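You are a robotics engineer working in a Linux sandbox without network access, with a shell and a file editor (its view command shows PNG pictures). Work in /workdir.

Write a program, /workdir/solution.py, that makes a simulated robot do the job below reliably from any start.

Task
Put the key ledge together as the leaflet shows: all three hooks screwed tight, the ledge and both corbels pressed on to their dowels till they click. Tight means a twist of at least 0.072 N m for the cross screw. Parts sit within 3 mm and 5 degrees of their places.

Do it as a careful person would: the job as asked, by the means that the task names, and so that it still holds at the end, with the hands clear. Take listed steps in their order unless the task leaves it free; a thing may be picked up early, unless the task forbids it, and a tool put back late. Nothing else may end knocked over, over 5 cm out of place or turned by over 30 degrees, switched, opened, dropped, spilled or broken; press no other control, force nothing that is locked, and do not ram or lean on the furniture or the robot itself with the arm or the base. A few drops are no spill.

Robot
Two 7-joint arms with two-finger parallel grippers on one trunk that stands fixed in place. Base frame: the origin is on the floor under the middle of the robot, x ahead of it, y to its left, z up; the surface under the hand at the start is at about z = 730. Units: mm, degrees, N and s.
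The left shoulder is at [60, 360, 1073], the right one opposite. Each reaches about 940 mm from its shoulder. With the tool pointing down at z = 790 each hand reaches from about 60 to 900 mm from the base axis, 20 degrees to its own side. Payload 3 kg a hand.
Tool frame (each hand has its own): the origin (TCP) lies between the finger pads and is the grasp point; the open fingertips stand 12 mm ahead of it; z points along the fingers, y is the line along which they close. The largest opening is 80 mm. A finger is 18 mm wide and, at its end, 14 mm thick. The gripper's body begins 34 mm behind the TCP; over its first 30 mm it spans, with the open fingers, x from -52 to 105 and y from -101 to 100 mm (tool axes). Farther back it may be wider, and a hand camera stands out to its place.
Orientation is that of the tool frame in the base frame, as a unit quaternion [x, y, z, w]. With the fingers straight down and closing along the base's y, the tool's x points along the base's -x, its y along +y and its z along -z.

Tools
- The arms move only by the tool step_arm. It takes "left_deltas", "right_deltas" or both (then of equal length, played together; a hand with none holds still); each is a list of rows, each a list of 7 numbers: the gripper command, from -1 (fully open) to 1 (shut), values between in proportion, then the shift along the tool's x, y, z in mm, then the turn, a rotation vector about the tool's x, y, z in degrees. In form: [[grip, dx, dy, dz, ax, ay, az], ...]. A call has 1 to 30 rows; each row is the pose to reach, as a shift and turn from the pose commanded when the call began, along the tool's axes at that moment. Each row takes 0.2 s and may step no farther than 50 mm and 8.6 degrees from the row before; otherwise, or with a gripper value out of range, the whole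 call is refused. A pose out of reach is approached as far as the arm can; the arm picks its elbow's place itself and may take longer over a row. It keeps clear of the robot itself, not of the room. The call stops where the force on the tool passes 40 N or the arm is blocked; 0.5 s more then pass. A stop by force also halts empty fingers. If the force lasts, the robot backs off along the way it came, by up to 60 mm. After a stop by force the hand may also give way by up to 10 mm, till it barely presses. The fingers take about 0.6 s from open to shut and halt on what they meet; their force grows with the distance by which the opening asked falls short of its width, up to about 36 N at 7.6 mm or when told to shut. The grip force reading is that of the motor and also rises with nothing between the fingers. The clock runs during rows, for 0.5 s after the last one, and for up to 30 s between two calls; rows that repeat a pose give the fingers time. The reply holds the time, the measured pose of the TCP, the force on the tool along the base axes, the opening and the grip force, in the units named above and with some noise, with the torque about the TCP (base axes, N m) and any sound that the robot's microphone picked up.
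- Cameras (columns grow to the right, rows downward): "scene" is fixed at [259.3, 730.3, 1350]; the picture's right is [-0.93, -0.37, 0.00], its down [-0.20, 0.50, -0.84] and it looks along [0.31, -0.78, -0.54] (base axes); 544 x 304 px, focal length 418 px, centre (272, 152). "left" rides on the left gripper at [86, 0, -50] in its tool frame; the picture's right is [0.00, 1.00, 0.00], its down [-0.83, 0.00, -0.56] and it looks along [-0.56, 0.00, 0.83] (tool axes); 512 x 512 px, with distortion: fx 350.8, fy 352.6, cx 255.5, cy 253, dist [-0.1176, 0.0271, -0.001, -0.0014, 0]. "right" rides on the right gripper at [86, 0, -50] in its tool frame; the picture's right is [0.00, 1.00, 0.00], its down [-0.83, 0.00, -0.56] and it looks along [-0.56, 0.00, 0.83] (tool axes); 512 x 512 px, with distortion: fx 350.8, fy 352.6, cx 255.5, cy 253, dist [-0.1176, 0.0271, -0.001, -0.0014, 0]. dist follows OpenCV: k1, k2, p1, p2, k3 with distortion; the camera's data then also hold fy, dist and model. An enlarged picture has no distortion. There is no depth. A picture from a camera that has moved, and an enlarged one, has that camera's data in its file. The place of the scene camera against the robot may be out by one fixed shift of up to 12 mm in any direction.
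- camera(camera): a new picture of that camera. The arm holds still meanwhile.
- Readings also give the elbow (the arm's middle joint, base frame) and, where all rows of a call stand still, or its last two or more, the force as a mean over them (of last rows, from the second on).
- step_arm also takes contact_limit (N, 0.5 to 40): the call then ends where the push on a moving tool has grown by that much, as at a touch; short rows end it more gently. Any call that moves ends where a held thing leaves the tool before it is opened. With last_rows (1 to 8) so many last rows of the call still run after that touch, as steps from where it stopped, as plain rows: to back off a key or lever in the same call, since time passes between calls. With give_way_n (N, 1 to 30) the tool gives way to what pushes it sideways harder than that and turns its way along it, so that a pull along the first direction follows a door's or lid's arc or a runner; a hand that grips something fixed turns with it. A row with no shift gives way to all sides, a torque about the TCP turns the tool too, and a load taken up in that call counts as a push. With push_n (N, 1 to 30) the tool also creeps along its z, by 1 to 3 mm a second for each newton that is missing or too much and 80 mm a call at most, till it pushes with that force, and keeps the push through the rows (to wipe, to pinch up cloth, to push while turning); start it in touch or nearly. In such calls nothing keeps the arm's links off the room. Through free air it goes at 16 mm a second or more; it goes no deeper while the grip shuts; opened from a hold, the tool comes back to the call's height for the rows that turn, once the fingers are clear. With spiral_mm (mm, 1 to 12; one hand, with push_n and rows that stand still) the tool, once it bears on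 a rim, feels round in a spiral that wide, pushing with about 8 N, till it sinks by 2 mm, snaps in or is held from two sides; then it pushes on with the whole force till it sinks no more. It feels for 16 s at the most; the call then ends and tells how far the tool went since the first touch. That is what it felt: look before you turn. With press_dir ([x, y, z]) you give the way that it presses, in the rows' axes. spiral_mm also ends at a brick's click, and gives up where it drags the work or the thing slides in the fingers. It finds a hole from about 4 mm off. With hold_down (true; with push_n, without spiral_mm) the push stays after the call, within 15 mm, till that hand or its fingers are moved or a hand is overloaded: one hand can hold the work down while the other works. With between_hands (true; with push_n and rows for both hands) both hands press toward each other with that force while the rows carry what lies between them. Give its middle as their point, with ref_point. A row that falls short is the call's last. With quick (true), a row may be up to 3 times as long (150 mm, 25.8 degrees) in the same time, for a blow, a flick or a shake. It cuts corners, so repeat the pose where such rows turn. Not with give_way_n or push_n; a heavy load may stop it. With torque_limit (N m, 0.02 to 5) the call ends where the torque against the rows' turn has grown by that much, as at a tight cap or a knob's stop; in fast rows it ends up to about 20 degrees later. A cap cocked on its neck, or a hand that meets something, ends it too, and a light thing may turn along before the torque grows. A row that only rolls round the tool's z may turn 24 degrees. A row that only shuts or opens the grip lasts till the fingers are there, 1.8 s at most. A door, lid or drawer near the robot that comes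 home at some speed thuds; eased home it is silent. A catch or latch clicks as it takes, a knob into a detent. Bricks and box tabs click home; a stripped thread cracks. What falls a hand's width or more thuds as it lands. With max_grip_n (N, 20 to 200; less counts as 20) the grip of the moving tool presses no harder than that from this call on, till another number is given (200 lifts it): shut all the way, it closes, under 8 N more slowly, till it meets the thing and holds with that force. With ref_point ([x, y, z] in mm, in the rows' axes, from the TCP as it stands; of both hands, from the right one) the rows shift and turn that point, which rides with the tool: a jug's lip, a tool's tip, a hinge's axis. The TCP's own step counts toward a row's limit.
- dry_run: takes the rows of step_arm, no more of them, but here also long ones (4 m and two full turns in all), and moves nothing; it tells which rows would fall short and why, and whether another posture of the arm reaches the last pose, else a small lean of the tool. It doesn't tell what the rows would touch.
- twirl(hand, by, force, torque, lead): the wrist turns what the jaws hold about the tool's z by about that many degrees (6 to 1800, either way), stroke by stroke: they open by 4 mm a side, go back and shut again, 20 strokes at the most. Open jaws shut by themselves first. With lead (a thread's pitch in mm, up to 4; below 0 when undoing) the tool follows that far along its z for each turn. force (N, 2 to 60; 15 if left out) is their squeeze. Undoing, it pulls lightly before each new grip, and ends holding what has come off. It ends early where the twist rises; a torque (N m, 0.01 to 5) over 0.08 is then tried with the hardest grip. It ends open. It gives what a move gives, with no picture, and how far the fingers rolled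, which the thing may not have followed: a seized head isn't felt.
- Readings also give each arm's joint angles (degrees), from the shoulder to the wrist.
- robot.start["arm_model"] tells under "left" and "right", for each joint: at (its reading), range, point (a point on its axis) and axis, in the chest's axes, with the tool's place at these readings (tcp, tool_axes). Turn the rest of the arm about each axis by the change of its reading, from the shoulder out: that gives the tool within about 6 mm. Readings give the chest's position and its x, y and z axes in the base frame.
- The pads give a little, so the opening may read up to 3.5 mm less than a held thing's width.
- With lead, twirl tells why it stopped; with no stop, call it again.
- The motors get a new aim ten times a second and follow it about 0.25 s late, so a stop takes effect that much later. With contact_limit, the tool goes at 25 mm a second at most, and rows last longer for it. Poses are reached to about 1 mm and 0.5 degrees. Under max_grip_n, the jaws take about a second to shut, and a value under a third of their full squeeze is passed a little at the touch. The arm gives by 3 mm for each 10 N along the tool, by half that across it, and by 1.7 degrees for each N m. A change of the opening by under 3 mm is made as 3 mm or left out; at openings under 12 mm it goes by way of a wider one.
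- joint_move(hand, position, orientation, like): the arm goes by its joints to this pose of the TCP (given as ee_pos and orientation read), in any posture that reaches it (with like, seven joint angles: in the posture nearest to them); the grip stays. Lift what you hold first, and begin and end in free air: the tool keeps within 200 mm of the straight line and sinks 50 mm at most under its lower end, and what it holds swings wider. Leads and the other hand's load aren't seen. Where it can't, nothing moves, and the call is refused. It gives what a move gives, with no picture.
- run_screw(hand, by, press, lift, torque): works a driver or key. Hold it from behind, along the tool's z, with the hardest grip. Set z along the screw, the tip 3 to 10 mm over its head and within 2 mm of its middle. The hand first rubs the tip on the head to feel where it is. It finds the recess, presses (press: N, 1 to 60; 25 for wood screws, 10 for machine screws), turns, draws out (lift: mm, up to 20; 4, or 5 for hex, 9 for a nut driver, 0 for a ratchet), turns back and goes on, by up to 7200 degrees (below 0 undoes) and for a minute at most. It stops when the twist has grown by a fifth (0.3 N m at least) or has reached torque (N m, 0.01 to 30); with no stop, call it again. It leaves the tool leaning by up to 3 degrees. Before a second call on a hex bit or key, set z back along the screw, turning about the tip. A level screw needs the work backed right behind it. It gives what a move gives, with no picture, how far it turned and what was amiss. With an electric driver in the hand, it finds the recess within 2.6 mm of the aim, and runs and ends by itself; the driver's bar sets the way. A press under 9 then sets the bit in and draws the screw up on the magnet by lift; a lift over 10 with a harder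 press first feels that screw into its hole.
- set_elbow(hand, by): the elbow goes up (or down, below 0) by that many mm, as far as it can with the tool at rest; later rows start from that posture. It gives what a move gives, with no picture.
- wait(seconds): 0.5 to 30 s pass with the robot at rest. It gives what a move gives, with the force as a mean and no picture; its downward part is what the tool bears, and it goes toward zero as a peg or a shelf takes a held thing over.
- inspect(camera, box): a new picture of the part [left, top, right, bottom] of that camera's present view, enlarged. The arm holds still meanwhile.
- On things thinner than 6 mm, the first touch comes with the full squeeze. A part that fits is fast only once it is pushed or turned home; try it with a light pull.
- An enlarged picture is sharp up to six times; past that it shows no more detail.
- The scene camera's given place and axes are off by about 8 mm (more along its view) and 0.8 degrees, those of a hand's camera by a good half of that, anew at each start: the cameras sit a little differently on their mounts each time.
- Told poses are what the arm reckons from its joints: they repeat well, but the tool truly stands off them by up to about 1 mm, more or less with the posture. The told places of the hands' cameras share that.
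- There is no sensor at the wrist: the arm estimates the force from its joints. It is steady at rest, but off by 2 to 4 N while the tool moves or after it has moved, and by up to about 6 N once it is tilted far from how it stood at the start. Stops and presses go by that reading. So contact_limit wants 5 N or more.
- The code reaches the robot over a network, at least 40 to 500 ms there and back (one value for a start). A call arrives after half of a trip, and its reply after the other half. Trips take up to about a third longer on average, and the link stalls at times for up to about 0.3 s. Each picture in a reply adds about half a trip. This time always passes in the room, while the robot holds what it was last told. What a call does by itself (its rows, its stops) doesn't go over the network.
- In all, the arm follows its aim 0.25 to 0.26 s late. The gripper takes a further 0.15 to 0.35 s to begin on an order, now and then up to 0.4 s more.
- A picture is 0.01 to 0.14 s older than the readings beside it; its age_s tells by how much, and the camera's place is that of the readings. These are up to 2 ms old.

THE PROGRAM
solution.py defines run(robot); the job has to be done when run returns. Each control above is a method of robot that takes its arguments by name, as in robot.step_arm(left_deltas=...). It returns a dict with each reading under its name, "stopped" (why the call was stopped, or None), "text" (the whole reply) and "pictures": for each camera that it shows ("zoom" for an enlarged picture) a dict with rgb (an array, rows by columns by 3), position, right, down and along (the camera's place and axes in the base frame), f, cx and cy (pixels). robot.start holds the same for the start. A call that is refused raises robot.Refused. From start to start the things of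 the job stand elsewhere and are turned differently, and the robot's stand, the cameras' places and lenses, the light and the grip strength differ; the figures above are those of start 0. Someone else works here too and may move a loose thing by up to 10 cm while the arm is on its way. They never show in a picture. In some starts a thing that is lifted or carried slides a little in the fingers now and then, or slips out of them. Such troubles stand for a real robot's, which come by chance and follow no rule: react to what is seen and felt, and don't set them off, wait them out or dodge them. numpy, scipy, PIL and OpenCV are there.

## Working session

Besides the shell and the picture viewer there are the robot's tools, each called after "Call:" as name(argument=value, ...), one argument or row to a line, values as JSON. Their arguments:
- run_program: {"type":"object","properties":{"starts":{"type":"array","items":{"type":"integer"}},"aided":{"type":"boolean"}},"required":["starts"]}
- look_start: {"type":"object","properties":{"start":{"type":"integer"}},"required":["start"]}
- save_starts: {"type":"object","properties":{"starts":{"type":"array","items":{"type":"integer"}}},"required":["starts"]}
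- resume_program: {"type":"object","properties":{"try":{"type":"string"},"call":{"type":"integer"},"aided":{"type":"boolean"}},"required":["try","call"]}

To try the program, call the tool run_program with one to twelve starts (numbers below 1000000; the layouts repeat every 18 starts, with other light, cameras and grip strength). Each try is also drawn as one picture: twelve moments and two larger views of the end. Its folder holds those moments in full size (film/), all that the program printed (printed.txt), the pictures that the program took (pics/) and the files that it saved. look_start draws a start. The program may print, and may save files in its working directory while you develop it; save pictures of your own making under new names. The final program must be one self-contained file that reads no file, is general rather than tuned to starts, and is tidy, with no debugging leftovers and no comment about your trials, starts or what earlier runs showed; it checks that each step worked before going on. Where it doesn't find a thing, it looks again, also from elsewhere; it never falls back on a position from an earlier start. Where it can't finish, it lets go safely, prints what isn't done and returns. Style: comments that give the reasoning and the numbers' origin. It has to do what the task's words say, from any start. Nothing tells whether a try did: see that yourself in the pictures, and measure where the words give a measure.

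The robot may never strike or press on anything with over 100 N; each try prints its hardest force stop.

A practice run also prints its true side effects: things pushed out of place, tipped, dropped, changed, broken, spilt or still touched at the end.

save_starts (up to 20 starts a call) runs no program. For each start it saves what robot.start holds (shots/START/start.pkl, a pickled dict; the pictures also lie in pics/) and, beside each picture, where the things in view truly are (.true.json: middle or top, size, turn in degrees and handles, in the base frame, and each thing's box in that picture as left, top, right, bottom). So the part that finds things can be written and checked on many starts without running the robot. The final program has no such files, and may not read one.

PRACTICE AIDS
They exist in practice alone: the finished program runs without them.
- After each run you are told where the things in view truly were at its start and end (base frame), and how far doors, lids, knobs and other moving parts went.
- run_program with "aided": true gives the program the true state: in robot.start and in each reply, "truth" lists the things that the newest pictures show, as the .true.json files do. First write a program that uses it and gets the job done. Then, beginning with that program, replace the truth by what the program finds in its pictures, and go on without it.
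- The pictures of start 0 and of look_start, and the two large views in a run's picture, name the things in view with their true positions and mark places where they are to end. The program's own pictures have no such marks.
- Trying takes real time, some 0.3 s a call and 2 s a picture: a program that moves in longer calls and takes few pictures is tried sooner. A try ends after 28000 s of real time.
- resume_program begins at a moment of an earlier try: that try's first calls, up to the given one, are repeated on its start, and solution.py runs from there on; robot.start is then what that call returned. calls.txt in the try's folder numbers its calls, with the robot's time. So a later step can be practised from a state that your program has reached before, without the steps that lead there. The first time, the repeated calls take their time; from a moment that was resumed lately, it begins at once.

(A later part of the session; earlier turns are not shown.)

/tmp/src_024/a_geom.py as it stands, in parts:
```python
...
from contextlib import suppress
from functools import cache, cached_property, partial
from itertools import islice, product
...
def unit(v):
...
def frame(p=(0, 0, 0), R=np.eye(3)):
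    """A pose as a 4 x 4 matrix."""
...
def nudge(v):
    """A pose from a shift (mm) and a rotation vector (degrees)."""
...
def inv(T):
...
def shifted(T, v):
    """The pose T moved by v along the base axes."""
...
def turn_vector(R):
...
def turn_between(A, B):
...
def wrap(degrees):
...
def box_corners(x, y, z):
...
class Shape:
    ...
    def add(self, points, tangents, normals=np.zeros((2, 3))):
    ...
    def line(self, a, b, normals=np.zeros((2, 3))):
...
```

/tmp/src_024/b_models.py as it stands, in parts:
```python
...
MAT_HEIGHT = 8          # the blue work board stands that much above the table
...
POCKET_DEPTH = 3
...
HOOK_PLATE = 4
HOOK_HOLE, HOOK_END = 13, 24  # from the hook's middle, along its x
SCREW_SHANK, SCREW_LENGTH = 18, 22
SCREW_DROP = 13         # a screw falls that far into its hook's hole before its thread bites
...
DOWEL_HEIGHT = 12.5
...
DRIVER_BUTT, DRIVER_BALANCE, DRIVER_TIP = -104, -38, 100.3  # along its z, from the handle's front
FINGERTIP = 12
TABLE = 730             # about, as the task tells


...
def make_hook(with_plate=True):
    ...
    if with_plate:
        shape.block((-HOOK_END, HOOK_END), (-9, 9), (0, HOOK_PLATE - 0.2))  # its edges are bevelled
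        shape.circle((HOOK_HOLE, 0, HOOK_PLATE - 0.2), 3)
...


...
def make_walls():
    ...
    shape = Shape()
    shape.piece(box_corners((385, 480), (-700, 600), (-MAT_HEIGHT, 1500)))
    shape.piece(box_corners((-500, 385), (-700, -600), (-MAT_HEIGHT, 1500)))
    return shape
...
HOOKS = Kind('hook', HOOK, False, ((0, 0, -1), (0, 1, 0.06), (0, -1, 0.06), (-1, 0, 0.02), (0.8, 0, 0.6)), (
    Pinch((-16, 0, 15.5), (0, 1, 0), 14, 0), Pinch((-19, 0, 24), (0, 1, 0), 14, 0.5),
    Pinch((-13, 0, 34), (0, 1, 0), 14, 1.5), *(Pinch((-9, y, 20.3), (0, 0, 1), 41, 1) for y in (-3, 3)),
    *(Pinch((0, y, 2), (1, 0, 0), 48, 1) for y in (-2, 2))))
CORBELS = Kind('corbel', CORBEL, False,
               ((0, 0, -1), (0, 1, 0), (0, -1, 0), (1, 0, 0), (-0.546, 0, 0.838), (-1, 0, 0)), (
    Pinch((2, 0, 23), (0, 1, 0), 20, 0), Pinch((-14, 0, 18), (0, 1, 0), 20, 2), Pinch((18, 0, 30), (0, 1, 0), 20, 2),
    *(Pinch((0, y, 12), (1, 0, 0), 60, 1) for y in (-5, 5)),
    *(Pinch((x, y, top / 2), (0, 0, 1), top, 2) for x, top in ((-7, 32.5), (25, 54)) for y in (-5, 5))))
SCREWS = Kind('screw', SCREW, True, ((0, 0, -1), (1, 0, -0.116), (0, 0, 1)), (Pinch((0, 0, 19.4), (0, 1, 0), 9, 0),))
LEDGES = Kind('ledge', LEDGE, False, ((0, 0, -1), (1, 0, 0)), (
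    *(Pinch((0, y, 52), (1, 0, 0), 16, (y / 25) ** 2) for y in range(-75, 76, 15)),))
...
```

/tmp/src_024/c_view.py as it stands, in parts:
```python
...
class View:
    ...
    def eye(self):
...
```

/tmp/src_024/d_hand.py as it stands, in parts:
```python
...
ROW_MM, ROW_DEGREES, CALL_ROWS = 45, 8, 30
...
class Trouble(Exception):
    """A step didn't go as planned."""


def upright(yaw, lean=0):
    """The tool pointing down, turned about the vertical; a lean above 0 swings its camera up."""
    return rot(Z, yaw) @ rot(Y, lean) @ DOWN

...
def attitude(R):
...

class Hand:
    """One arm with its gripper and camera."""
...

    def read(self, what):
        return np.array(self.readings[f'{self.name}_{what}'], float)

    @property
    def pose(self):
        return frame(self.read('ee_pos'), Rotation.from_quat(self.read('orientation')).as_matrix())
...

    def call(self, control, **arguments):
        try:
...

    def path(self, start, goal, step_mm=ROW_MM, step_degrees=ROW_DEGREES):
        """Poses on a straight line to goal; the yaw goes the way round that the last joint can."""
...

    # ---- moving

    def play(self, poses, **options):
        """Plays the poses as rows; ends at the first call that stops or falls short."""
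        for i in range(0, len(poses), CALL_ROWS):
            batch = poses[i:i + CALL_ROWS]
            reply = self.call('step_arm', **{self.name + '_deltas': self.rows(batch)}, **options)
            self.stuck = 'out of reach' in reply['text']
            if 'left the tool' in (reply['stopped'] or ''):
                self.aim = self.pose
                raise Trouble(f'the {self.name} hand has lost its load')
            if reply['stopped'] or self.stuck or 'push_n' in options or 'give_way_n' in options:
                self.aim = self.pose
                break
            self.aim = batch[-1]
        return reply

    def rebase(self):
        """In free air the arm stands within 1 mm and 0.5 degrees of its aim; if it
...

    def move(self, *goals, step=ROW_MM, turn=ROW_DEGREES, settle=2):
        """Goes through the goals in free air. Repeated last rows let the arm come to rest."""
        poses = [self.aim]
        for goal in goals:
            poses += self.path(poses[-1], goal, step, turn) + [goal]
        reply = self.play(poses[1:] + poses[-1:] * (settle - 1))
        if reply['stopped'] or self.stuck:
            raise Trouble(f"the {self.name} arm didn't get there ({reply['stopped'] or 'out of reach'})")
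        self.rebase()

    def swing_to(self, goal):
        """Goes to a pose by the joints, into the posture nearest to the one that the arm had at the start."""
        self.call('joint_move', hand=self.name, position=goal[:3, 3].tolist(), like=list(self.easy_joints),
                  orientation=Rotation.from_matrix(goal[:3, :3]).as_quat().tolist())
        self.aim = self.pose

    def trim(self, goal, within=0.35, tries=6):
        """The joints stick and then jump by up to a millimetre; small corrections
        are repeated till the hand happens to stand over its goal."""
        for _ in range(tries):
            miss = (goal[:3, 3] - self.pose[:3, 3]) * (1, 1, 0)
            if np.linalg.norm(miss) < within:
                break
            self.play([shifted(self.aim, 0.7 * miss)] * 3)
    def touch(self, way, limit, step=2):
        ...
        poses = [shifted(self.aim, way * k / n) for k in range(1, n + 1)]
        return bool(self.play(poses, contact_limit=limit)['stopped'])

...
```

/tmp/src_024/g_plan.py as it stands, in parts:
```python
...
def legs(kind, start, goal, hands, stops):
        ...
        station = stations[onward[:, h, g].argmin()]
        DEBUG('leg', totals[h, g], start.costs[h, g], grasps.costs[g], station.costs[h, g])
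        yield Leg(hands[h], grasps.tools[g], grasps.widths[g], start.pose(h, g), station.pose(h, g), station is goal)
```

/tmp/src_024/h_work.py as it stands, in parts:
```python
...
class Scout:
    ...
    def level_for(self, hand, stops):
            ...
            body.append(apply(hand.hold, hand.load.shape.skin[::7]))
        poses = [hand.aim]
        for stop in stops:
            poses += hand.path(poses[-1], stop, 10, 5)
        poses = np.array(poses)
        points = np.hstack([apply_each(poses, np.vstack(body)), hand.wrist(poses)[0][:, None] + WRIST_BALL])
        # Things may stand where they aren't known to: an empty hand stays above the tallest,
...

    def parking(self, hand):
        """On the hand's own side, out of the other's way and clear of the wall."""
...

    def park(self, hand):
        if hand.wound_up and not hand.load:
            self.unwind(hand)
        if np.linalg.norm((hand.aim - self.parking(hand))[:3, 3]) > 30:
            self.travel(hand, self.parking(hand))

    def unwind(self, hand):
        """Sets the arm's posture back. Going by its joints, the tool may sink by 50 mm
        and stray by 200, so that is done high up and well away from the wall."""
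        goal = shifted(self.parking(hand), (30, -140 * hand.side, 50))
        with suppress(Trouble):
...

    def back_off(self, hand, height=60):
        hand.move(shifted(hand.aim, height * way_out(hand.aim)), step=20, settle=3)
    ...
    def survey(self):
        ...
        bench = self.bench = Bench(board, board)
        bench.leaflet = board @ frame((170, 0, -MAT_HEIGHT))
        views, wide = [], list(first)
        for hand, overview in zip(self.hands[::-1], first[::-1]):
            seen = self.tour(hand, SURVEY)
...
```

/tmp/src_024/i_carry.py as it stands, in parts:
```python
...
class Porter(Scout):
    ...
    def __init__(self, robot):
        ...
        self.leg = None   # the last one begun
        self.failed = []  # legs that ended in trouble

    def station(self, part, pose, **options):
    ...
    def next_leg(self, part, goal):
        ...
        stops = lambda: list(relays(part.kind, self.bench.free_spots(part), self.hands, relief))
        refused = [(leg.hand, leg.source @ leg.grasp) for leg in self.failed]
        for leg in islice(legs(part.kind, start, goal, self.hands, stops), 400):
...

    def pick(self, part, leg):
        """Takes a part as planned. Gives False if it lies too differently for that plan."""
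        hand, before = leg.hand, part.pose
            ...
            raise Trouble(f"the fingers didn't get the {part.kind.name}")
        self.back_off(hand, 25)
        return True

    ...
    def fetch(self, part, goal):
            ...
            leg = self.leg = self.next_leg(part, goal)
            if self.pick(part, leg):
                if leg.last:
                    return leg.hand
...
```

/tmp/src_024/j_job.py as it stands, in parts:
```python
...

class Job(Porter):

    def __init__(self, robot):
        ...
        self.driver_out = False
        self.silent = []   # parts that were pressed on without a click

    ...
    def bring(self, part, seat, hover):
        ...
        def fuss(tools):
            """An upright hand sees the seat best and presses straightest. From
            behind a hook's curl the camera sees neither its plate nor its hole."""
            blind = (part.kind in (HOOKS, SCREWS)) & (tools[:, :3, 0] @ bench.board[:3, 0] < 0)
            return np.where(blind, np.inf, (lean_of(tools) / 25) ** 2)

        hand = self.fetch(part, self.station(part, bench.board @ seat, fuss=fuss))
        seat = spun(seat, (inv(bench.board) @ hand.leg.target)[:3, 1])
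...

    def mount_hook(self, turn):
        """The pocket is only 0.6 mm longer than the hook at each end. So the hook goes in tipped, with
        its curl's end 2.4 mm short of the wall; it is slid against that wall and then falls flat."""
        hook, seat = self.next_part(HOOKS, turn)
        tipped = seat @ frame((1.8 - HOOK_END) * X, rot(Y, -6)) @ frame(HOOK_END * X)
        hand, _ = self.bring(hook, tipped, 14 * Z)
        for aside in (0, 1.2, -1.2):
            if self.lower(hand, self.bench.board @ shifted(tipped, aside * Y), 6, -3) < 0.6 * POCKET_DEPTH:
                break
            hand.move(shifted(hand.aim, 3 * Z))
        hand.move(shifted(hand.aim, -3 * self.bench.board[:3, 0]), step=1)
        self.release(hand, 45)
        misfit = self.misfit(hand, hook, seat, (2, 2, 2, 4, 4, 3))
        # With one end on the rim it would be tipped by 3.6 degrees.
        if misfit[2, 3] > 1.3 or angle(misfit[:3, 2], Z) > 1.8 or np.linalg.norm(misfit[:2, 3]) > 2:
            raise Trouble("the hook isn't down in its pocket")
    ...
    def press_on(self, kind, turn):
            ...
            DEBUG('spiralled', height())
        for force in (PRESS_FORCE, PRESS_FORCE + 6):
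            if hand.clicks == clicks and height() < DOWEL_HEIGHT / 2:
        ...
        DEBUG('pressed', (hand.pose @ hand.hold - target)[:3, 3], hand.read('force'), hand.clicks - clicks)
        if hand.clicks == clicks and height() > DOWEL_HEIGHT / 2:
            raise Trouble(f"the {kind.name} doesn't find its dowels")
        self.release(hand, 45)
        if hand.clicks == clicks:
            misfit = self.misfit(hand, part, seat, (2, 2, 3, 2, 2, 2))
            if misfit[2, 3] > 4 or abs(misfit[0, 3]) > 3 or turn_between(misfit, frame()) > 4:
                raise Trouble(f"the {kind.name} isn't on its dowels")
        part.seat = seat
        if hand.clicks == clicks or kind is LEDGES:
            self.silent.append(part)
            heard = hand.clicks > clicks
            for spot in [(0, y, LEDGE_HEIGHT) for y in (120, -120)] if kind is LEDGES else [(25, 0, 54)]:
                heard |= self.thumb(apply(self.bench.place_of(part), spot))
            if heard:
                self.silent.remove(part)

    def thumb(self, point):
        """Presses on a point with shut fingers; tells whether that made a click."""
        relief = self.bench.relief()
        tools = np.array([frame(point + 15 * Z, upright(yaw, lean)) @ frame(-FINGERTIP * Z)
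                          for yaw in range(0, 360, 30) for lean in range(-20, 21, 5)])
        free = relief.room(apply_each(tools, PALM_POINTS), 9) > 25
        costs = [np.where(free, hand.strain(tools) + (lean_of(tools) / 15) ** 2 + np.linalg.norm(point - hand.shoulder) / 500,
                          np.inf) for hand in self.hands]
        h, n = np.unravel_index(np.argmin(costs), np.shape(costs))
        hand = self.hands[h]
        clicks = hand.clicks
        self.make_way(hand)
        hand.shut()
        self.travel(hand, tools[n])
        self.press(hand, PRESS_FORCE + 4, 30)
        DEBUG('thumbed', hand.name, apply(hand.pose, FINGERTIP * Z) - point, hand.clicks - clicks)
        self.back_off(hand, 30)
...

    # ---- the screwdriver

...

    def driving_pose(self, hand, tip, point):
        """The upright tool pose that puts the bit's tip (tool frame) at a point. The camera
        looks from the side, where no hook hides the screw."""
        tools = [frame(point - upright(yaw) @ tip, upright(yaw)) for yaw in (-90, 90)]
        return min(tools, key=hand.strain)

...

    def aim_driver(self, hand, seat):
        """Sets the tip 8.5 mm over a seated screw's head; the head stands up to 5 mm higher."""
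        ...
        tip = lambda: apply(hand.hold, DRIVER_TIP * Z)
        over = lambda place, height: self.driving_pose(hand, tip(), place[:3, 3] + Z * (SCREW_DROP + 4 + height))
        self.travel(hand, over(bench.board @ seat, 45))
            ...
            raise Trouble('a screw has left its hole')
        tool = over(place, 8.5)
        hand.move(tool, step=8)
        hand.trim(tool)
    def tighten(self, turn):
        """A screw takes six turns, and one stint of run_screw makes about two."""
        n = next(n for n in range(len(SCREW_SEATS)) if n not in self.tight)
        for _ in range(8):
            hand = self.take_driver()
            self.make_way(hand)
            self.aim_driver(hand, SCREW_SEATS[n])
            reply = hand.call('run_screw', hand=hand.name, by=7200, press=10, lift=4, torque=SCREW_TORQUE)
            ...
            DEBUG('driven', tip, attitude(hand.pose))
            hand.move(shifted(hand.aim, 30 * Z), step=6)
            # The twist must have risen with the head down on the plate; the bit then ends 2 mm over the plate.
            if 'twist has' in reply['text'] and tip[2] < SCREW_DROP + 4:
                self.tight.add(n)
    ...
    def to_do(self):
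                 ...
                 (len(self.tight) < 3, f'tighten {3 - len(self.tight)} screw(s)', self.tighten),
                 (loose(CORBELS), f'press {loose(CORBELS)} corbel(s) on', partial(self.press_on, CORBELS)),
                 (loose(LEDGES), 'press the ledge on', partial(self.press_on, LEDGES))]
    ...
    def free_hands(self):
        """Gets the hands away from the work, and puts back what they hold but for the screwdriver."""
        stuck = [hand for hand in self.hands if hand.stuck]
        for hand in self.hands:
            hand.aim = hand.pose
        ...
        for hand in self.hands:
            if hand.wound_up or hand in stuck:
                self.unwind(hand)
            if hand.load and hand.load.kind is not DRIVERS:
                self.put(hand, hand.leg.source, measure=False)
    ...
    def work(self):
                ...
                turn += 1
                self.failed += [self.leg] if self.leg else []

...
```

```bash
cd /workdir && cut -c1-230 runs/025_start0/log.txt
```

```text
    3 before 5.6 [ 15.1   8.3   7.7 127.5  -1.5  44.3 -76.4] [ 179.2  316.  1374. ] [560.  150.4 949.7] 0.18 [ 0.   0.4 -0.3]
    4   [3 set_elbow t=6.5] left hand out of reach, approached as far as the arm can: row 1
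    4  after 6.5 [ 15.1   8.3   7.7 127.5  -1.5  44.3 -76.3] [ 179.2  316.  1374. ] [560.  150.5 949.7] 0.18 [ 0.   0.5 -0.3]
    7 before 12.5 [  22.2   37.1   26.3   93.   -23.4  109.4 -184.1] [ 277.  232. 1280.] [449.4  60.1 929.9] 0.14 [-0.6  0.1 -0.1]
    7   [5 set_elbow t=13.6] left hand out of reach, approached as far as the arm can: row 1
    7  after 13.6 [  31.    35.1   15.4   93.4  -19.2  107.6 -188. ] [ 260.  214. 1286.] [449.5  59.9 930. ] 0.14 [-0.5 -0.1  0. ]
   12 before 22.6 [ -4.7 -34.8 -10.  162.5  -7.3  52.2  -8.5] [ -54.1  365.  1379. ] [ 380.4  440.4 1000.4] 0.2 [0.4 0.4 0.4]
   12   [8 set_elbow t=23.6] left hand out of reach, approached as far as the arm can: row 1
   12  after 23.6 [ -4.6 -34.8 -10.  162.5  -7.3  52.2  -8.5] [ -54.1  365.  1379. ] [ 380.4  440.3 1000.4] 0.2 [0.4 0.3 0.4]
   16 before 30.5 [ 19.3  -9.6 -28.9 139.5  -5.9  49.1  -5.3] [  90.1  391.9 1397. ] [ 519.7  439.8 1000.2] 0.26 [-0.3 -0.2  0.2]
   16   [11 set_elbow t=31.4] left hand out of reach, approached as far as the arm can: row 1
   16  after 31.4 [ 19.3  -9.6 -28.9 139.5  -5.9  49.1  -5.3] [  90.1  391.9 1397. ] [ 519.8  439.5 1000.2] 0.26 [-0.2 -0.5  0.2]
   19 before 37.9 [ 33.6 -15.9 -46.  142.  -14.8  50.1 -91.5] [  67.   427.  1392.9] [ 499.7  460.5 1000.4] 0.23 [-0.3  0.5  0.4]
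   20   [14 set_elbow t=39.3] left hand out of reach, approached as far as the arm can: row 1
   20  after 39.3 [  9.3 -11.9 -22.  142.4  -5.8  48.9 -98.2] [  74.1  389.1 1397.9] [ 499.8  460.6 1000.2] 0.36 [-0.2  0.6  0.2]
   21 before 43.1 [ 36.6  30.8 -14.7 109.4  -3.1  22.6  27.9] [ 257.   239.  1303.2] [699.5 100.  899.8] 0.35 [-0.5  0.  -0.2]
   22  after 44.9 [ 73.5  48.4 -55.3 105.6  52.6  34.1  -7.1] [ 201.   122.9 1248.1] [699.8 100.5 900.2] 0.08 [-0.2  0.5  0.2]
   22 before 44.9 [ 73.5  48.4 -55.3 105.6  52.6  34.1  -7.1] [ 201.   122.9 1248.1] [699.8 100.5 900.2] 0.08 [-0.2  0.5  0.2]
   23   [17 set_elbow t=46.7] left hand out of reach, approached as far as the arm can: row 1
   23  after 46.7 [ 40.5  31.4 -18.5 109.3   1.9  22.5  24.3] [ 253.2  230.  1302.1] [699.7  99.9 899.8] 0.27 [-0.3 -0.1 -0.2]
   31 before 65.1 [-10.7 -34.5  -3.6 162.7  -2.6  51.8 -12. ] [ -49.8  343.9 1380. ] [ 380.   440.3 1000.4] 0.11 [0.  0.3 0.4]
   31   [22 set_elbow t=66.0] left hand out of reach, approached as far as the arm can: row 1
   31  after 66.0 [-10.7 -34.5  -3.6 162.7  -2.6  51.8 -12. ] [ -49.8  343.9 1380. ] [ 380.   440.2 1000.3] 0.11 [0.  0.2 0.3]
   31 before 66.0 [-10.7 -34.5  -3.6 162.7  -2.6  51.8 -12. ] [ -49.8  343.9 1380. ] [ 380.   440.2 1000.3] 0.11 [0.  0.2 0.3]
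   32   [23 set_elbow t=67.1] left hand out of reach, approached as far as the arm can: row 1
   32  after 67.1 [-10.7 -34.5  -3.6 162.7  -2.6  51.8 -12. ] [ -49.8  343.9 1380. ] [ 380.   440.2 1000.3] 0.11 [0.  0.2 0.3]
   38 before 81.7 [  5.  -17.7  32.4 146.4  12.3  49.4  87.8] [  26.   319.  1395.1] [399.6 100.2 999.6] 0.19 [-0.4  0.2 -0.4]
   38   [28 set_elbow t=82.6] left hand out of reach, approached as far as the arm can: row 1
   38  after 82.6 [  5.  -17.8  32.3 146.4  12.3  49.3  87.8] [  26.   319.  1395.1] [399.6 100.3 999.7] 0.19 [-0.4  0.3 -0.3]
   38 end; robot time 82.6 cpu 1
```

```bash
cd /workdir && cat > /tmp/e1.py <<'E'
exec(open('dev/ed.py').read())
f='src/d_hand.py'
between(f,'class Hand:','    def read(self, what):','''def line(start, goal, step_mm, step_degrees, long_way=False):
    """Tool poses on a straight line to goal; the yaw goes the short or the long way round."""
    (swing0, yaw0), (swing1, yaw1) = attitude(start), attitude(goal)
    shift, tilt, turn = goal[:3, 3] - start[:3, 3], swing1 - swing0, wrap(yaw1 - yaw0)
    turn -= long_way * np.copysign(360, turn)
    n = np.ceil(max(np.linalg.norm(shift) / step_mm, (np.linalg.norm(tilt) + abs(turn)) / step_degrees, 1))
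    return [nudge(np.r_[start[:3, 3] + t * shift, swing0 + t * tilt]) @ frame(R=upright(yaw0 + t * turn))
            for t in np.arange(1, n + 1) / n]


class Arm:
    """Foretells an arm's joint angles. The robot follows a path with the least motion of
    its joints, and so its elbow drifts sideways unless it is raised now and then."""

    def __init__(self, model, chest):
        self.at, self.range = np.array(model['at']), np.array(model['range'])
        self.points, self.axes = np.add(model['point'], chest), unit(model['axis'])
        self.tool = frame(np.add(model['tcp'], chest), Rotation.from_matrix(np.transpose(model['tool_axes'])).as_matrix())
        self.wall = -np.inf  # the y of the wall on the robot's right

    def forward(self, joints):
        """The tool's pose, how it moves with each joint (in metres and radians), and the elbow."""
        poses = [frame()]
        for point, axis, turn in zip(self.points, self.axes, np.radians(joints - self.at)):
            R = cv2.Rodrigues(axis * turn)[0]
            poses.append(poses[-1] @ frame(point - R @ point, R))
        tool, poses = poses[-1] @ self.tool, np.array(poses[1:])
        axes = np.einsum('nij,nj->ni', poses[:, :3, :3], self.axes)
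        points = np.einsum('nij,nj->ni', poses[:, :3, :3], self.points) + poses[:, :3, 3]
        return tool, np.hstack([np.cross(axes, tool[:3, 3] - points) / 1000, axes]).T, points[3]

    def follow(self, joints, goal):
        for _ in range(2):
            tool, jacobian, _ = self.forward(joints)
            miss = np.r_[(goal - tool)[:3, 3] / 1000, cv2.Rodrigues(goal[:3, :3] @ tool[:3, :3].T)[0].ravel()]
            joints = joints + np.degrees(jacobian.T @ np.linalg.solve(jacobian @ jacobian.T + 1e-4 * np.eye(6), miss))
        return joints

    def raised(self, joints):
        """With the elbow up and the tool at rest. Like set_elbow, it ends a few mm short of the top."""
        tool, jacobian, elbow = self.forward(joints)
        for _ in range(25):
            idle = 8 * np.linalg.svd(jacobian)[2][-1]
            turned = self.follow(max(joints + idle, joints - idle, key=lambda joints: self.forward(joints)[2][2]), tool)
            _, jacobian, higher = self.forward(turned)
            if higher[2] < elbow[2] + 1.2:
                break
            joints, elbow = turned, higher
        return joints

    def margins(self, joints, goal, most_swivel):
        """What is to spare, in degrees or about their worth: for each joint, for the upper arm's
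        swivel, between the elbow (105 mm thick from its middle) and the wall, and in the reach."""
        tool, _, elbow = self.forward(joints)
        return np.r_[np.abs(joints[:, None] - self.range).min(axis=1) * np.sign(-np.prod(joints[:, None] - self.range, axis=1)) - 6,
                     most_swivel - abs(joints[2]), (elbow[1] - self.wall - 140) / 4, 8 - np.linalg.norm((goal - tool)[:3, 3])]

    def elbow_stops(self, joints, poses):
        """The rows before which the elbow has to be raised, or None if the arm can't go through the poses."""
        for most_swivel in (50, 95):
            now = self.margins(joints, self.forward(joints)[0], most_swivel)
            least = np.minimum(now, np.clip(now - 3, -5, 0))  # a tight posture can always be left
            track, stops = [joints], []
            while len(track) <= len(poses):
                row = len(track) - 1
                after = self.follow(track[row], poses[row])
                if np.all(self.margins(after, poses[row], most_swivel) >= least):
                    track.append(after)
                elif len(stops) < 4 and row not in stops:
                    stops.append(max([row - 2, 0] + [stop + 1 for stop in stops]))
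                    track[stops[-1]:] = [self.raised(track[stops[-1]])]
                else:
                    break
            else:
                return stops
        return None


class Hand:
    """One arm with its gripper and camera."""

    def __init__(self, robot, name, readings):
        self.robot, self.name, self.readings = robot, name, readings
        self.side = 1 if name == 'left' else -1
        self.arm = Arm(robot.start['arm_model'][name], robot.start['chest position'])
        self.shoulder = self.arm.points[0]
        self.aim = self.pose  # the pose last commanded
        self.grip = -1.0
        self.load, self.hold, self.leg = None, None, None  # the part held, its pose in the tool frame, its plan
        self.clicks = 0       # heard during this hand's calls
        self.told_mount = inv(self.pose) @ told_camera(robot.start['pictures'][name])
        self.mount = self.told_mount.copy()
        self.lens = self.view_of(robot.start['pictures'][name])

''')
between(f,'    @property\n    def wound_up','    def call(self','')
between(f,'    def path(self, start','    # ---- moving','''    def path(self, goals, step_mm=ROW_MM, step_degrees=ROW_DEGREES):
        """Poses on straight lines through the goals; the yaw goes the way round that the last joint can."""
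        poses, joints = [self.aim], self.read('joint angles')
        for goal in goals:
            for long_way in (False, True):
                after = self.arm.raised(reduce(self.arm.follow, line(poses[-1], goal, 60, 15, long_way), joints))
                if abs(after[6] - ROLL_MIDDLE) < 180 or turn_between(poses[-1], goal) < 15:
                    break
            poses, joints = poses + line(poses[-1], goal, step_mm, step_degrees, long_way) + [goal], after
        return poses[1:]

    def can_reach(self, *goals):
        """Whether the arm can go from where it is through these poses."""
        return self.arm.elbow_stops(self.read('joint angles'), self.path(goals, 60, 15)) is not None

''')
between(f,'    def play(self','    def rebase','''    def play(self, poses, **options):
        """Plays the poses as rows; ends at the first call that stops or falls short, and gives the reason."""
        for i in range(0, len(poses), CALL_ROWS):
            batch = poses[i:i + CALL_ROWS]
            steps = [inv(self.aim) @ pose for pose in batch]
            rows = [[self.grip] + step[:3, 3].tolist() + turn_vector(step).tolist() for step in steps]
            reply = self.call('step_arm', **{self.name + '_deltas': rows}, **options)
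            stop = reply['stopped'] or ('out of reach' if 'out of reach' in reply['text'] else '')
            self.aim = self.pose if stop or 'push_n' in options else batch[-1]
            if 'left the tool' in stop:
                raise Slip(f'the {self.name} hand has lost its load')
            if stop:
                return stop
        return ''

''')
between(f,'    def move(self','    def trim','''    def move(self, *goals, step=ROW_MM, turn=ROW_DEGREES, settle=2):
        """Goes through the goals in free air. Repeated last rows let the arm come to rest."""
        poses = self.path(goals, step, turn)
        for _ in range(6):
            stops = self.arm.elbow_stops(self.read('joint angles'), poses)
            if stops is None:
                break
            piece, poses = (poses[:stops[0]], poses[stops[0]:]) if stops else (poses, [])
            stop = self.play(piece + piece[-1:] * (settle - 1))
            if stop:
                raise Trouble(f"the {self.name} arm didn't get there ({stop})")
            if not poses:
                return self.rebase()
            DEBUG('elbow', self.name, stops, self.read('joint angles'))
            self.raise_elbow()
            DEBUG('   now', self.read('joint angles'))
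        raise Trouble(f"the {self.name} arm can't go that way")

    def raise_elbow(self):
        self.call('set_elbow', hand=self.name, by=400)
        self.rebase()

''')
sub(f,"return bool(self.play(poses, contact_limit=limit)['stopped'])","return bool(self.play(poses, contact_limit=limit))")
sub(f,'''    """A step didn't go as planned."""
''','''    """A step didn't go as planned."""


class Slip(Trouble):
    """A load has fallen out of the hand."""
''')
sub('src/a_geom.py','cached_property, partial','cached_property, partial, reduce')
f='src/h_work.py'
sub(f,'''        poses = [hand.aim]
        for stop in stops:
            poses += hand.path(poses[-1], stop, 10, 5)
        poses = np.array(poses)
''','''        poses = np.array([hand.aim] + hand.path(stops, 10, 5))
''')
between(f,'    def parking(self','    def back_off','''    def park(self, hand):
        """On the hand's own side, out of the other's way and clear of the wall."""
        place = frame((380, max(hand.side * 440, self.bench.mat[1, 3] - 430), 1000), DOWN)
        if np.linalg.norm((hand.aim - place)[:3, 3]) > 30:
            self.travel(hand, place)

    def make_way(self, hand):
        self.park(self.other(hand))

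''')
sub(f,'''        bench.leaflet = board @ frame((170, 0, -MAT_HEIGHT))
''','''        bench.leaflet = board @ frame((170, 0, -MAT_HEIGHT))
        self.right.arm.wall = board[1, 3] - SIDE_WALL
''')
f='src/b_models.py'
sub(f,"box_corners((385, 480), (-700, 600), (-MAT_HEIGHT, 1500))","box_corners((385, 480), (-700, 600), (-MAT_HEIGHT, 1500))")
sub(f,"box_corners((-500, 385), (-700, -600), (-MAT_HEIGHT, 1500))","box_corners((-500, 385), (-700, -SIDE_WALL), (-MAT_HEIGHT, 1500))")
sub(f,"FINGERTIP = 12\n","FINGERTIP = 12\nSIDE_WALL = 600         # from the mat's middle\n")
f='src/i_carry.py'
between(f,"        refused = [(leg.hand","        self.failed = []\n        raise",'''        shunned = [(leg.hand, leg.source @ leg.grasp) for leg in self.failed]
        fresh = (leg for leg in islice(legs(part.kind, start, goal, self.hands, stops), 600)
                 if not any(hand is leg.hand and turn_between(leg.source @ leg.grasp, tool) < 15
                            and np.linalg.norm((leg.source @ leg.grasp - tool)[:3, 3]) < 40 for hand, tool in shunned))
        for leg in islice(fresh, 60):
            source, target = leg.source @ leg.grasp, leg.target @ leg.grasp
            if leg.hand.can_reach(shifted(source, 70 * Z), source, shifted(source, 70 * Z), shifted(target, 70 * Z), target):
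                self.make_way(leg.hand)
                return leg
            DEBUG('unreachable', leg.hand.name)
''')
f='src/j_job.py'
sub(f,'''        stuck = [hand for hand in self.hands if hand.stuck]
''','')
sub(f,'''            if hand.wound_up or hand in stuck:
                self.unwind(hand)
''','')
sub(f,"self.failed += [self.leg] if self.leg else []","""if self.leg and not (isinstance(trouble, Slip) and turn < 3):  # a slip is seldom the grasp's fault
                    self.failed.append(self.leg)""")
E
cat dev/ed.py; python3 /tmp/e1.py && grep -n "play(" src/*.py && cat dev/fake.py 2>/dev/null | head -150; cat dev/fk.sh
```

```text
def sub(f,a,b,n=1):
    s=open(f).read(); assert s.count(a)>=1,(f,a); assert n==0 or s.count(a)==n,(f,a,s.count(a)); open(f,'w').write(s.replace(a,b))
def between(f,a,b,new):
    s=open(f).read(); assert s.count(a)==1,(f,a,s.count(a)); i=s.index(a); j=s.index(b,i+1) if b else len(s); open(f,'w').write(s[:i]+new+s[j:])
src/d_hand.py:204:    def play(self, poses, **options):
src/d_hand.py:234:            stop = self.play(piece + piece[-1:] * (settle - 1))
src/d_hand.py:255:            self.play([shifted(self.aim, 0.7 * miss)] * 3)
src/d_hand.py:261:        return bool(self.play(poses, contact_limit=limit))
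src/d_hand.py:267:            self.play([self.aim] * 2)
src/d_hand.py:271:        self.play([self.aim] * 5)
src/j_job.py:167:        hand.play([shifted(hand.aim, -k * Z) for k in range(1, way + 1)], contact_limit=force)
src/j_job.py:180:            hand.play([hand.aim] * 3, push_n=PRESS_FORCE, spiral_mm=6, press_dir=list(hand.aim[:3, :3].T @ -Z))
# crude offline stand-in for the robot, to catch logic errors: python3 dev/fake.py START [slip_at_call ...]
import sys, os, json, pickle, shutil
sys.path.insert(0,'/workdir'); s=int(sys.argv[1]); SLIPS=[int(a) for a in sys.argv[2:]]
d=f'/tmp/fake_start{s}'; shutil.rmtree(d,ignore_errors=True); os.makedirs(d); os.chdir(d)
import solution as S
from solution import *
rng=np.random.default_rng(s)
def truth(s):
    p=f'/workdir/runs/022_start{s}/views.pkl'
    if os.path.exists(p): return pickle.load(open(p,'rb'))['truth']
    seen={}
    for c in ['scene','left','right']:
        for t in json.load(open(f'/workdir/shots/{s}/pics/000_{c}.true.json'))['things']: seen[(t['name'],tuple(t['centre']))]=t
    return list(seen.values())
class Fake:
    class Refused(Exception): pass
    def __init__(f):
        f.start=pickle.load(open(f'/workdir/shots/{s}/start.pkl','rb')); T=truth(s); f.t=0; f.grips=0
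        f.B=B=frame([t for t in T if t['name']=='back board'][0]['centre'][:2]+[738]); f.fixed=[(MAT,B),(BOARD,B),(LEAFLET,B@frame((190,0,-8)))]
        f.ground=Relief(730,f.fixed[:2],[],[]); f.things=[[LEDGES,B@frame((120,0,0))],[DRIVERS,B@frame((-4,-290,12),resting(DRIVERS.rests[0],0))]]
        for k,n in ((HOOKS,3),(SCREWS,3),(CORBELS,2)):
            L=[t for t in T if t['name'].split()[-1]==k.name]
            L+=[dict(centre=apply(B,(-100,-170-40*i,0)),yaw=0,tilt=0) for i in range(n-len(L))]
            for t in L:
                R=resting(k.rests[1 if t['tilt']>75 else 0],t['yaw']+90+(160 if k is SCREWS else 0)); f.things.append([k,f.ground.settle(k.shape,frame(np.array(t['centre'])-R@k.shape.middle,R))])
        f.h={n:Hand(f,n,dict(f.start)) for n in ('left','right')}
        for h in f.h.values(): h.T,h.g,h.thing,h.age=h.pose,80,None,0
    def reply(f,stopped=None,pictures={},text=''):
        r=dict(stopped=stopped,heard='snap'*('click' in text),text=text+(f'stopped: {stopped}' if stopped else ''),time=round(f.t,1),pictures=pictures)
        for n,h in f.h.items(): r.update({n+'_ee_pos':h.T[:3,3].tolist(),n+'_orientation':Rotation.from_matrix(h.T[:3,:3]).as_quat().tolist(),n+'_finger_gap':h.g,n+'_force':[0,0,0],n+'_joint angles':[0]*7})
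        return r
    def floor(f,th):
        k,p=th
        for seat in SEATS.get(k,()):
            if np.linalg.norm((f.B@seat-p)[:2,3])<2.5: return (apply(p,k.shape.corners)[:,2].min() if k is HOOKS else p[2,3])-(f.B@seat)[2,3]
        if k is SCREWS and any(np.linalg.norm((f.B@seat-p)[:2,3])<9 for seat in SEATS[k]): return p[2,3]-758
        return f.ground.room(apply(p,k.shape.skin))
    def drop(f,h,scatter=False):
        th=h.thing; h.thing=None
        if any(o.thing is th for o in f.h.values()): return
        if scatter:
            th[1]=frame(th[1][:3,3]+rng.normal(0,15,3),resting(th[0].rests[0 if th[0] in (LEDGES,DRIVERS) else rng.integers(2)],rng.uniform(0,360)))
            if abs(th[1][0,3]-f.B[0,3])<85: th[1][0,3]=f.B[0,3]-200
        if th[0] is HOOKS and th[1][2,2]>.98: th[1]=frame(th[1][:3,3],swing(th[1][:3,2],Z)@th[1][:3,:3])
        th[1]=shifted(th[1],-Z*f.floor(th)); log('   FAKE dropped',th[0].name,th[1][:3,3]-f.B[:3,3],th[1][2,:3])
    def step_arm(f,contact_limit=None,push_n=None,**kw):
        n='left' if 'left_deltas' in kw else 'right'; h=f.h[n]; rows=np.array(kw[n+'_deltas']); T0=h.T; prev=frame(); f.t+=.7+.2*len(rows)
        assert len(rows)<=30
        for r in rows:
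            N=nudge(r[1:])
            if np.linalg.norm((N-prev)[:3,3])>50 or turn_between(N,prev)>8.6: raise f.Refused('row too long')
            prev=N; old=h.T; h.T=T0@N; want=40*(1-r[0])
            if h.strain(h.T)==np.inf: log('   FAKE strain',n,h.T[:3,3],attitude(h.T),h.wrist(h.T)[1:])
            if h.thing:
                h.thing[1]=h.T@h.rel; low=f.floor(h.thing)
                if push_n: low=-low
                if low<-.3 and h.T[2,3]<old[2,3] or push_n:
                    h.T=shifted(h.T,-f.floor(h.thing)*Z); h.thing[1]=h.T@h.rel; return f.reply('contact',text='sound: a click\n'*bool(push_n or (contact_limit or 0)>20))
                h.age+=1
                if h.age==22 and f.grips in SLIPS: f.drop(h,True); h.g=0; return f.reply('the held thing left the tool')
                if want>h.g: f.drop(h); h.g=want
            elif want<h.g:
                for th in f.things:
                    p=apply(inv(h.T)@th[1],th[0].shape.skin); m=(abs(p[:,0])<8.7)&(p[:,2]>-6.4)&(p[:,2]<12)&(abs(p[:,1])<h.g/2)
                    if m.any() and np.ptp(p[m,1])>want:
                        h.thing,h.g,h.age=th,np.ptp(p[m,1])-.5,0; h.rel=inv(h.T)@th[1]; f.grips+=1; break
                else: h.g=want
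            else: h.g=want
            low=f.ground.room(apply(h.T,np.vstack([finger_points(h.g),PALM_POINTS])))
            if low<0: h.T=shifted(h.T,-low*Z); return f.reply('contact' if contact_limit else 'force')
        return f.reply()
    def dry_run(f,**kw): return f.reply()
    def wait(f,seconds): f.t+=seconds; return f.reply()
    def run_screw(f,hand,**kw):
        f.t+=60; tip=apply(f.h[hand].thing[1],DRIVER_TIP*Z); th=min(f.things,key=lambda t:np.linalg.norm(t[1][:3,3]-tip)+100*(t[0] is not SCREWS)); log('   FAKE tip',tip-th[1][:3,3])
        low=738+20-18; th[1][2,3]=max(low,th[1][2,3]-3); h=f.h[hand]; h.T=shifted(h.T,Z*(th[1][2,3]+19-tip[2])); h.thing[1]=h.T@h.rel
        return f.reply(FAKE_TIGHT if th[1][2,3]==low else None,text='turned: 800\n')
    def camera(f,camera,box=None):
        h=f.h[camera]; C=h.T@h.mount; p={**f.start['pictures'][camera],'position':C[:3,3],'right':C[:3,0],'down':C[:3,1],'along':C[:3,2]}; f.t+=.3
        if box:
            k=512/(box[2]-box[0]); p.update(f=p['f']*k,fy=p['fy']*k,cx=(p['cx']-box[0])*k,cy=(p['cy']-box[1])*k,dist=np.zeros(5))
        im=p['rgb']=np.full((512,512,3),(200,170,120),np.uint8); v=View(p,h.T,h.mount,h.g)
        m=np.mgrid[0:512,0:512][::-1].reshape(2,-1).T[::1]; m=np.stack(np.meshgrid(np.arange(0,512,4),np.arange(0,512,4)),-1).reshape(-1,2)
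        q=apply(inv(f.B),v.on_level(m,738)); blue=((q[:,0]>-157)&(q[:,0]<147)&(abs(q[:,1])<337)).reshape(128,128)
        w=cv2.GaussianBlur(cv2.resize(blue.astype(np.float32),(512,512)),(0,0),14 if box else 3)[...,None]; im[:]=im*(1-w)+w*np.array((110,130,190))
        items=f.fixed+[(k.shape,p_) for k,p_ in f.things]
        for sh,po in items+[(PADS[a],h.T@frame(a*h.g/2*Y)) for a in (1,-1)]:
            pts,tan=v.visible(sh,po,[o for o in items if o[1] is not po and o[0] is not MAT and np.linalg.norm(o[1][:3,3]-po[:3,3])<(o[0].size+sh.size)/2+60]+v.fingers if sh.pieces else ())
            e=np.stack([apply(po,pts+k*sh.spacing*tan) for k in (-.5,.5)],1)
            if len(e): cv2.polylines(im,list(np.rint(v.project(e)*16).astype(np.int32)),False,(30,30,30),1,cv2.LINE_AA,4)
        return f.reply(pictures={'zoom' if box else camera:p})
    def inspect(f,camera,box): return f.camera(camera,box)
FAKE_TIGHT='the twist has grown'
f=Fake(); S.run(f)
print(s,'FAKE END',[(k.name[0],(p[:3,3]-f.B[:3,3]).round().tolist()) for k,p in f.things]); os.system('grep -E "TROUBLE|Error|BUG|^ +[0-9]+ end" log.txt | cut -c1-200')
#!/bin/bash
# fk.sh "0" "6 3" ... : two at a time
export OMP_NUM_THREADS=1 OPENBLAS_NUM_THREADS=1
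printf '%s\n' "$@" | xargs -P2 -I{} sh -c 'timeout 540 python3 /workdir/dev/fake.py {} 2>&1 | grep -v "^Trouble" | tail -14 | cut -c1-330'
```

```bash
cd /workdir && cat > /tmp/e2.py <<'E'
exec(open('dev/ed.py').read())
f='src/d_hand.py'
sub(f,"def elbow_stops(self, joints, poses):","def elbow_stops(self, joints, poses, just_raised=False):")
sub(f,"track, stops = [joints], []","track, stops = [joints], [0] * just_raised")
sub(f,"                return stops\n","                return stops[just_raised:]\n")
sub(f,'''        for _ in range(6):
            stops = self.arm.elbow_stops(self.read('joint angles'), poses)''','''        for raised in range(6):
            stops = self.arm.elbow_stops(self.read('joint angles'), poses, raised > 0)''')
sub(f,'''        return np.r_[np.abs(joints[:, None] - self.range).min(axis=1) * np.sign(-np.prod(joints[:, None] - self.range, axis=1)) - 6,
                     most_swivel - abs(joints[2]), (elbow[1] - self.wall - 140) / 4, 8 - np.linalg.norm((goal - tool)[:3, 3])]''',
'''        return np.r_[np.minimum(joints - self.range[:, 0], self.range[:, 1] - joints) - 6, most_swivel - abs(joints[2]),
                     (elbow[1] - self.wall - 140) / 4, 8 - np.linalg.norm((goal - tool)[:3, 3])]''')
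f='src/i_carry.py'
sub(f,'''    def pick(self, part, leg):
        """Takes a part as planned. Gives False if it lies too differently for that plan."""''','''    def grip(self, part, leg):
        """Takes hold of a part as planned. Gives False if it lies too differently for that plan."""''')
sub(f,'''        self.back_off(hand, 25)
        return True''','''        return True''')
sub(f,'''            if self.pick(part, leg):
''','''            if self.grip(part, leg):
                self.back_off(leg.hand, 25)
''')
f='src/b_models.py'
sub(f,"HOOK_HOLE, HOOK_END = 13, 24  # from the hook's middle, along its x","HOOK_HOLE, HOOK_END, HOOK_SIDE = 13, 24, 9  # from the hook's middle")
sub(f,"shape.block((-HOOK_END, HOOK_END), (-9, 9),","shape.block((-HOOK_END, HOOK_END), (-HOOK_SIDE, HOOK_SIDE),")
f='src/j_job.py'
sub(f,'''            behind a hook's curl the camera sees neither its plate nor its hole."""
            blind = (part.kind in (HOOKS, SCREWS)) & (tools[:, :3, 0] @ bench.board[:3, 0] < 0)
            return np.where(blind, np.inf, (lean_of(tools) / 25) ** 2)
''','''            behind a hook's curl the camera sees neither its plate nor its hole."""
            if part.kind in (CORBELS, LEDGES):
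                return crookedness(tools, bench.board @ seat, part.kind)
            return np.where(tools[:, :3, 0] @ bench.board[:3, 0] < 0, np.inf, (lean_of(tools) / 25) ** 2)
''')
sub(f,'''class Job(Porter):
''','''def crookedness(tools, place, kind):
    """A push fit goes home only under a straight push: from an upright hand, midway between the dowels."""
    return (lean_of(tools) / 25) ** 2 + (np.linalg.norm((tools - place)[:, :2, 3], axis=1) / (kind.shape.size / 8)) ** 2


class Job(Porter):
''')
between(f,'    def mount_hook','        self.release(hand, 45)\n        misfit = self.misfit(hand, hook','''    def mount_hook(self, turn):
        """The pocket is only 0.6 mm larger than the hook all round. So the hook goes in tipped, its lowest
        corner about 2 mm from both walls; it is slid into the pocket's corner and then falls flat."""
        hook, seat = self.next_part(HOOKS, turn)
        side = np.copysign(1, hook.pose[1, 3])  # the hand leans toward its own shoulder
        corner, inward = np.array([-HOOK_END, side * HOOK_SIDE, 0]), np.array([1.7, -side * 1.4, 0])
        tipped = lambda share: seat @ frame(corner + share * inward, rot(Y, -6) @ rot(X, -side * 10)) @ frame(-corner)
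        hand, _ = self.bring(hook, tipped(1), 14 * Z)
        for share in (1, 1.9, 2.8):
            height = self.lower(hand, self.bench.board @ tipped(share), 6, -3)
            if height < 0.7 * POCKET_DEPTH:
                break
            hand.move(shifted(hand.aim, 3 * Z))
        hand.move(shifted(self.bench.board @ tipped(-0.9) @ inv(hand.hold), height * Z), step=1)
''')
between(f,"        for force in (PRESS_FORCE, PRESS_FORCE + 6):","    # ---- the screwdriver",'''        if hand.clicks == clicks and height() > DOWEL_HEIGHT / 2:
            raise Trouble(f"the {kind.name} doesn't find its dowels")
        if hand.clicks == clicks:
            self.press(hand, PRESS_FORCE)
        DEBUG('pressed', (hand.pose @ hand.hold - target)[:3, 3], hand.read('force'), hand.clicks - clicks)
        self.release(hand, 45)
        if hand.clicks == clicks:
            misfit = self.misfit(hand, part, seat, (2, 2, 3, 2, 2, 2))
            if misfit[2, 3] > 4.5 or abs(misfit[0, 3]) > 3 or turn_between(misfit, frame()) > 4:
                raise Trouble(f"the {kind.name} isn't on its dowels")
            self.silent[part] = 0
        part.seat = seat

    def press_home(self, part, turn):
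        """Takes a new, straight grip on a part that sits on its dowels without having clicked, and presses harder."""
        self.focus, place = part, self.bench.place_of(part)
        self.silent[part] += 1
        part.pose = place
        station = self.station(part, place, fuss=lambda tools: 4 * crookedness(tools, place, part.kind))
        leg = self.leg = self.reachable(legs(part.kind, station, station, self.hands, list), part)
        hand, clicks = leg.hand, leg.hand.clicks
        if not self.grip(part, leg):
            raise Trouble(f"the {part.kind.name} isn't at its seat")
        try:
            self.press(hand, PRESS_FORCE + 3 * self.silent[part])
        finally:
            self.release(hand, 45)
        DEBUG('pressed home', hand.clicks - clicks)
        if hand.clicks > clicks:
            del self.silent[part]

''')
sub(f,"        self.silent = []   # parts that were pressed on without a click","        self.silent = {}   # parts that were pressed on without a click, and how often they were pressed again")
sub(f,'''                 (loose(CORBELS), f'press {loose''','''                 *((tries < 3, f'press a {part.kind.name} home', partial(self.press_home, part))
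                   for part, tries in self.silent.items()),
                 (loose(CORBELS), f'press {loose''')
sub(f,'''    def driving_pose(self, hand, tip, point):''','''    def driving_pose(self, hand, tip, point, twist=0):''')
sub(f,'''        tools = [frame(point - upright(yaw) @ tip, upright(yaw)) for yaw in (-90, 90)]
        return min(tools, key=hand.strain)''','''        tool = min((frame(point - upright(yaw) @ tip, upright(yaw)) for yaw in (-90, 90)), key=hand.strain)
        return frame(point, rot(Z, twist)) @ frame(-point) @ tool''')
sub(f,"def aim_driver(self, hand, seat):","def aim_driver(self, hand, seat, twist):")
sub(f,'''        over = lambda place, height: self.driving_pose(hand, tip(), place[:3, 3] + Z * (SCREW_DROP + 4 + height))''',
'''        over = lambda place, height, twist=0: self.driving_pose(
            hand, tip(), place[:3, 3] + Z * (SCREW_DROP + 4 + height), twist)''')
sub(f,'''        tool = over(place, 8.5)
        hand.move(tool, step=8)''','''        tool = over(place, 8.5, twist)
        hand.move(over(place, 24, twist), tool, step=8)''')
sub(f,'''        """A screw takes six turns, and one stint of run_screw makes about two."""''','''        """A screw takes six turns, and one stint of run_screw makes about two. Each stint
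        starts at another angle, as the bit is slow to find the recess from some."""''')
sub(f,"        for _ in range(8):\n            hand = self.take_driver()","        for stint in range(9):\n            hand = self.take_driver()")
sub(f,"self.aim_driver(hand, SCREW_SEATS[n])","self.aim_driver(hand, SCREW_SEATS[n], 22 * (stint % 3))")
sub(f,"            hand.move(shifted(hand.aim, 30 * Z), step=6)\n","            hand.move(shifted(hand.aim, 30 * Z), step=6)\n            hand.raise_elbow()\n")
f='src/i_carry.py'
between(f,"        shunned = [(leg.hand","    def grip(",'''        return self.reachable(legs(part.kind, start, goal, self.hands, stops), part)

    def reachable(self, offers, part):
        """The first of the legs on offer that isn't like a failed one and that its arm can do."""
        shunned = [(leg.hand, leg.source @ leg.grasp) for leg in self.failed]
        fresh = (leg for leg in islice(offers, 600)
                 if not any(hand is leg.hand and turn_between(leg.source @ leg.grasp, tool) < 15
                            and np.linalg.norm((leg.source @ leg.grasp - tool)[:3, 3]) < 40 for hand, tool in shunned))
        for leg in islice(fresh, 60):
            source, target = leg.source @ leg.grasp, leg.target @ leg.grasp
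            if leg.hand.can_reach(shifted(source, 70 * Z), source, shifted(source, 70 * Z), shifted(target, 70 * Z), target):
                DEBUG('leg', leg.hand.name, leg.last, lean_of(source), lean_of(target), leg.grasp[:3, 3])
                self.make_way(leg.hand)
                return leg
            DEBUG('unreachable', leg.hand.name)
        self.failed = []
        raise Trouble(f'no grasp is free for the {part.kind.name}')

''')
sub('src/g_plan.py',"        DEBUG('leg', totals[h, g], start.costs[h, g], grasps.costs[g], station.costs[h, g])\n","")
f='dev/fake.py'
sub(f,"h.T,h.g,h.thing,h.age=h.pose,80,None,0","h.T,h.g,h.thing,h.age=h.pose,80,None,0; h.q=h.read('joint angles')")
sub(f,"n+'_joint angles':[0]*7})","n+'_joint angles':h.q.tolist()})")
sub(f,"            if h.strain(h.T)==np.inf: log('   FAKE strain',n,h.T[:3,3],attitude(h.T),h.wrist(h.T)[1:])\n",
"""            h.q=h.arm.follow(h.q,h.T); h.arm.wall=f.B[1,3]-600; m=h.arm.margins(h.q,h.T,100)
            if m.min()<-6: log('   FAKE BUG margin',n,h.q,m); return f.reply('blocked')
""")
sub(f,"    def dry_run(f,**kw): return f.reply()\n","    def set_elbow(f,hand,by): h=f.h[hand]; h.q=h.arm.raised(h.q); f.t+=1.5; return f.reply()\n")
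E
python3 /tmp/e2.py && dev/mk.sh dev/j1.py dev/x2.py && cat > /tmp/t1.py <<'E'
import pickle,time
from solution import *
st,tape=pickle.load(open('runs/025_start0/tape.pkl','rb')); A=Arm(st['arm_model']['left'],st['chest position']); last=dict(st)
for name,kw,r in tape:
    if name=='set_elbow' and kw['by']>0:
        t=time.time(); q=A.raised(np.array(last['left_joint angles'])); print(np.array(last['left_joint angles'])[:3],q[:3],np.array(r['left_joint angles'])[:3],round(time.time()-t,3))
    last.update(r)
E
PYTHONPATH=. python3 /tmp/t1.py; time dev/fk.sh "0" "14"; grep -c elbow /tmp/fake_start{0,14}/log.txt;  grep -c unreach /tmp/fake_start{0,14}/log.txt
```

```text
   15 t171 TROUBLE the hook isn't at its seat 
   17 t237 TROUBLE the hook isn't at its seat 
   19 t302 TROUBLE the hook isn't at its seat 
   22 t368 TROUBLE the hook isn't at its seat 
   24 t433 TROUBLE the right arm didn't get there (contact) 
   26 t510 TROUBLE the hook isn't at its seat 
   29 t580 TROUBLE the hook isn't at its seat 
   32 t637 TROUBLE the left arm didn't get there (contact) 
   32 end; robot time 664.4 cpu 32
Not done: set 3 hook(s) into the pockets; put 3 screw(s) in; tighten 3 screw(s); press 2 corbel(s) on; press the ledge on.
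0 FAKE END [('l', [120.0, 0.0, 0.0]), ('s', [-4.0, -290.0, 12.0]), ('h', [-25.0, 96.0, 20.0]), ('h', [-26.0, -96.0, 20.0]), ('h', [-146.0, 81.0, 0.0]), ('s', [-51.0, 287.0, 0.0]), ('s', [-91.0, -29.0, 0.0]), ('s', [-151.0, -128.0, 0.0]), ('c', [56.0, 265.0, 0.0]), ('c', [98.0, 326.0, 0.0])]
   17 t160 TROUBLE the hook isn't at its seat 
   20 t234 TROUBLE the hook isn't at its seat 
   29 t336 TROUBLE the hook isn't at its seat 
   66 t540 TROUBLE the hook couldn't be turned as needed 
   78 t707 TROUBLE the hook isn't at its seat 
   80 t763 TROUBLE the left arm can't go that way 
   82 t818 TROUBLE the right arm didn't get there (contact) 
   83 t892 TROUBLE the right arm didn't get there (contact) 
   83 end; robot time 914.5 cpu 83
Not done: set 3 hook(s) into the pockets; put 3 screw(s) in; tighten 3 screw(s); press 2 corbel(s) on; press the ledge on.
14 FAKE END [('l', [120.0, 0.0, 0.0]), ('s', [-4.0, -290.0, 12.0]), ('h', [-164.0, 27.0, 0.0]), ('h', [-26.0, -96.0, 16.0]), ('h', [-25.0, -1.0, 20.0]), ('s', [-94.0, 25.0, 0.0]), ('s', [-135.0, 168.0, 0.0]), ('s', [-170.0, -190.0, -8.0]), ('c', [5.0, 329.0, 0.0]), ('c', [83.0, 334.0, 0.0])]
/tmp/fake_start0/log.txt:10
/tmp/fake_start14/log.txt:8
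/tmp/fake_start0/log.txt:0
/tmp/fake_start14/log.txt:0Traceback (most recent call last):
  File "/tmp/t1.py", line 2, in <module>
    from solution import *
  File "/workdir/solution.py", line 6, in <module>
    import cv2
ModuleNotFoundError: No module named 'cv2'

real	1m23.945s
user	1m54.592s
sys	0m0.648s
```

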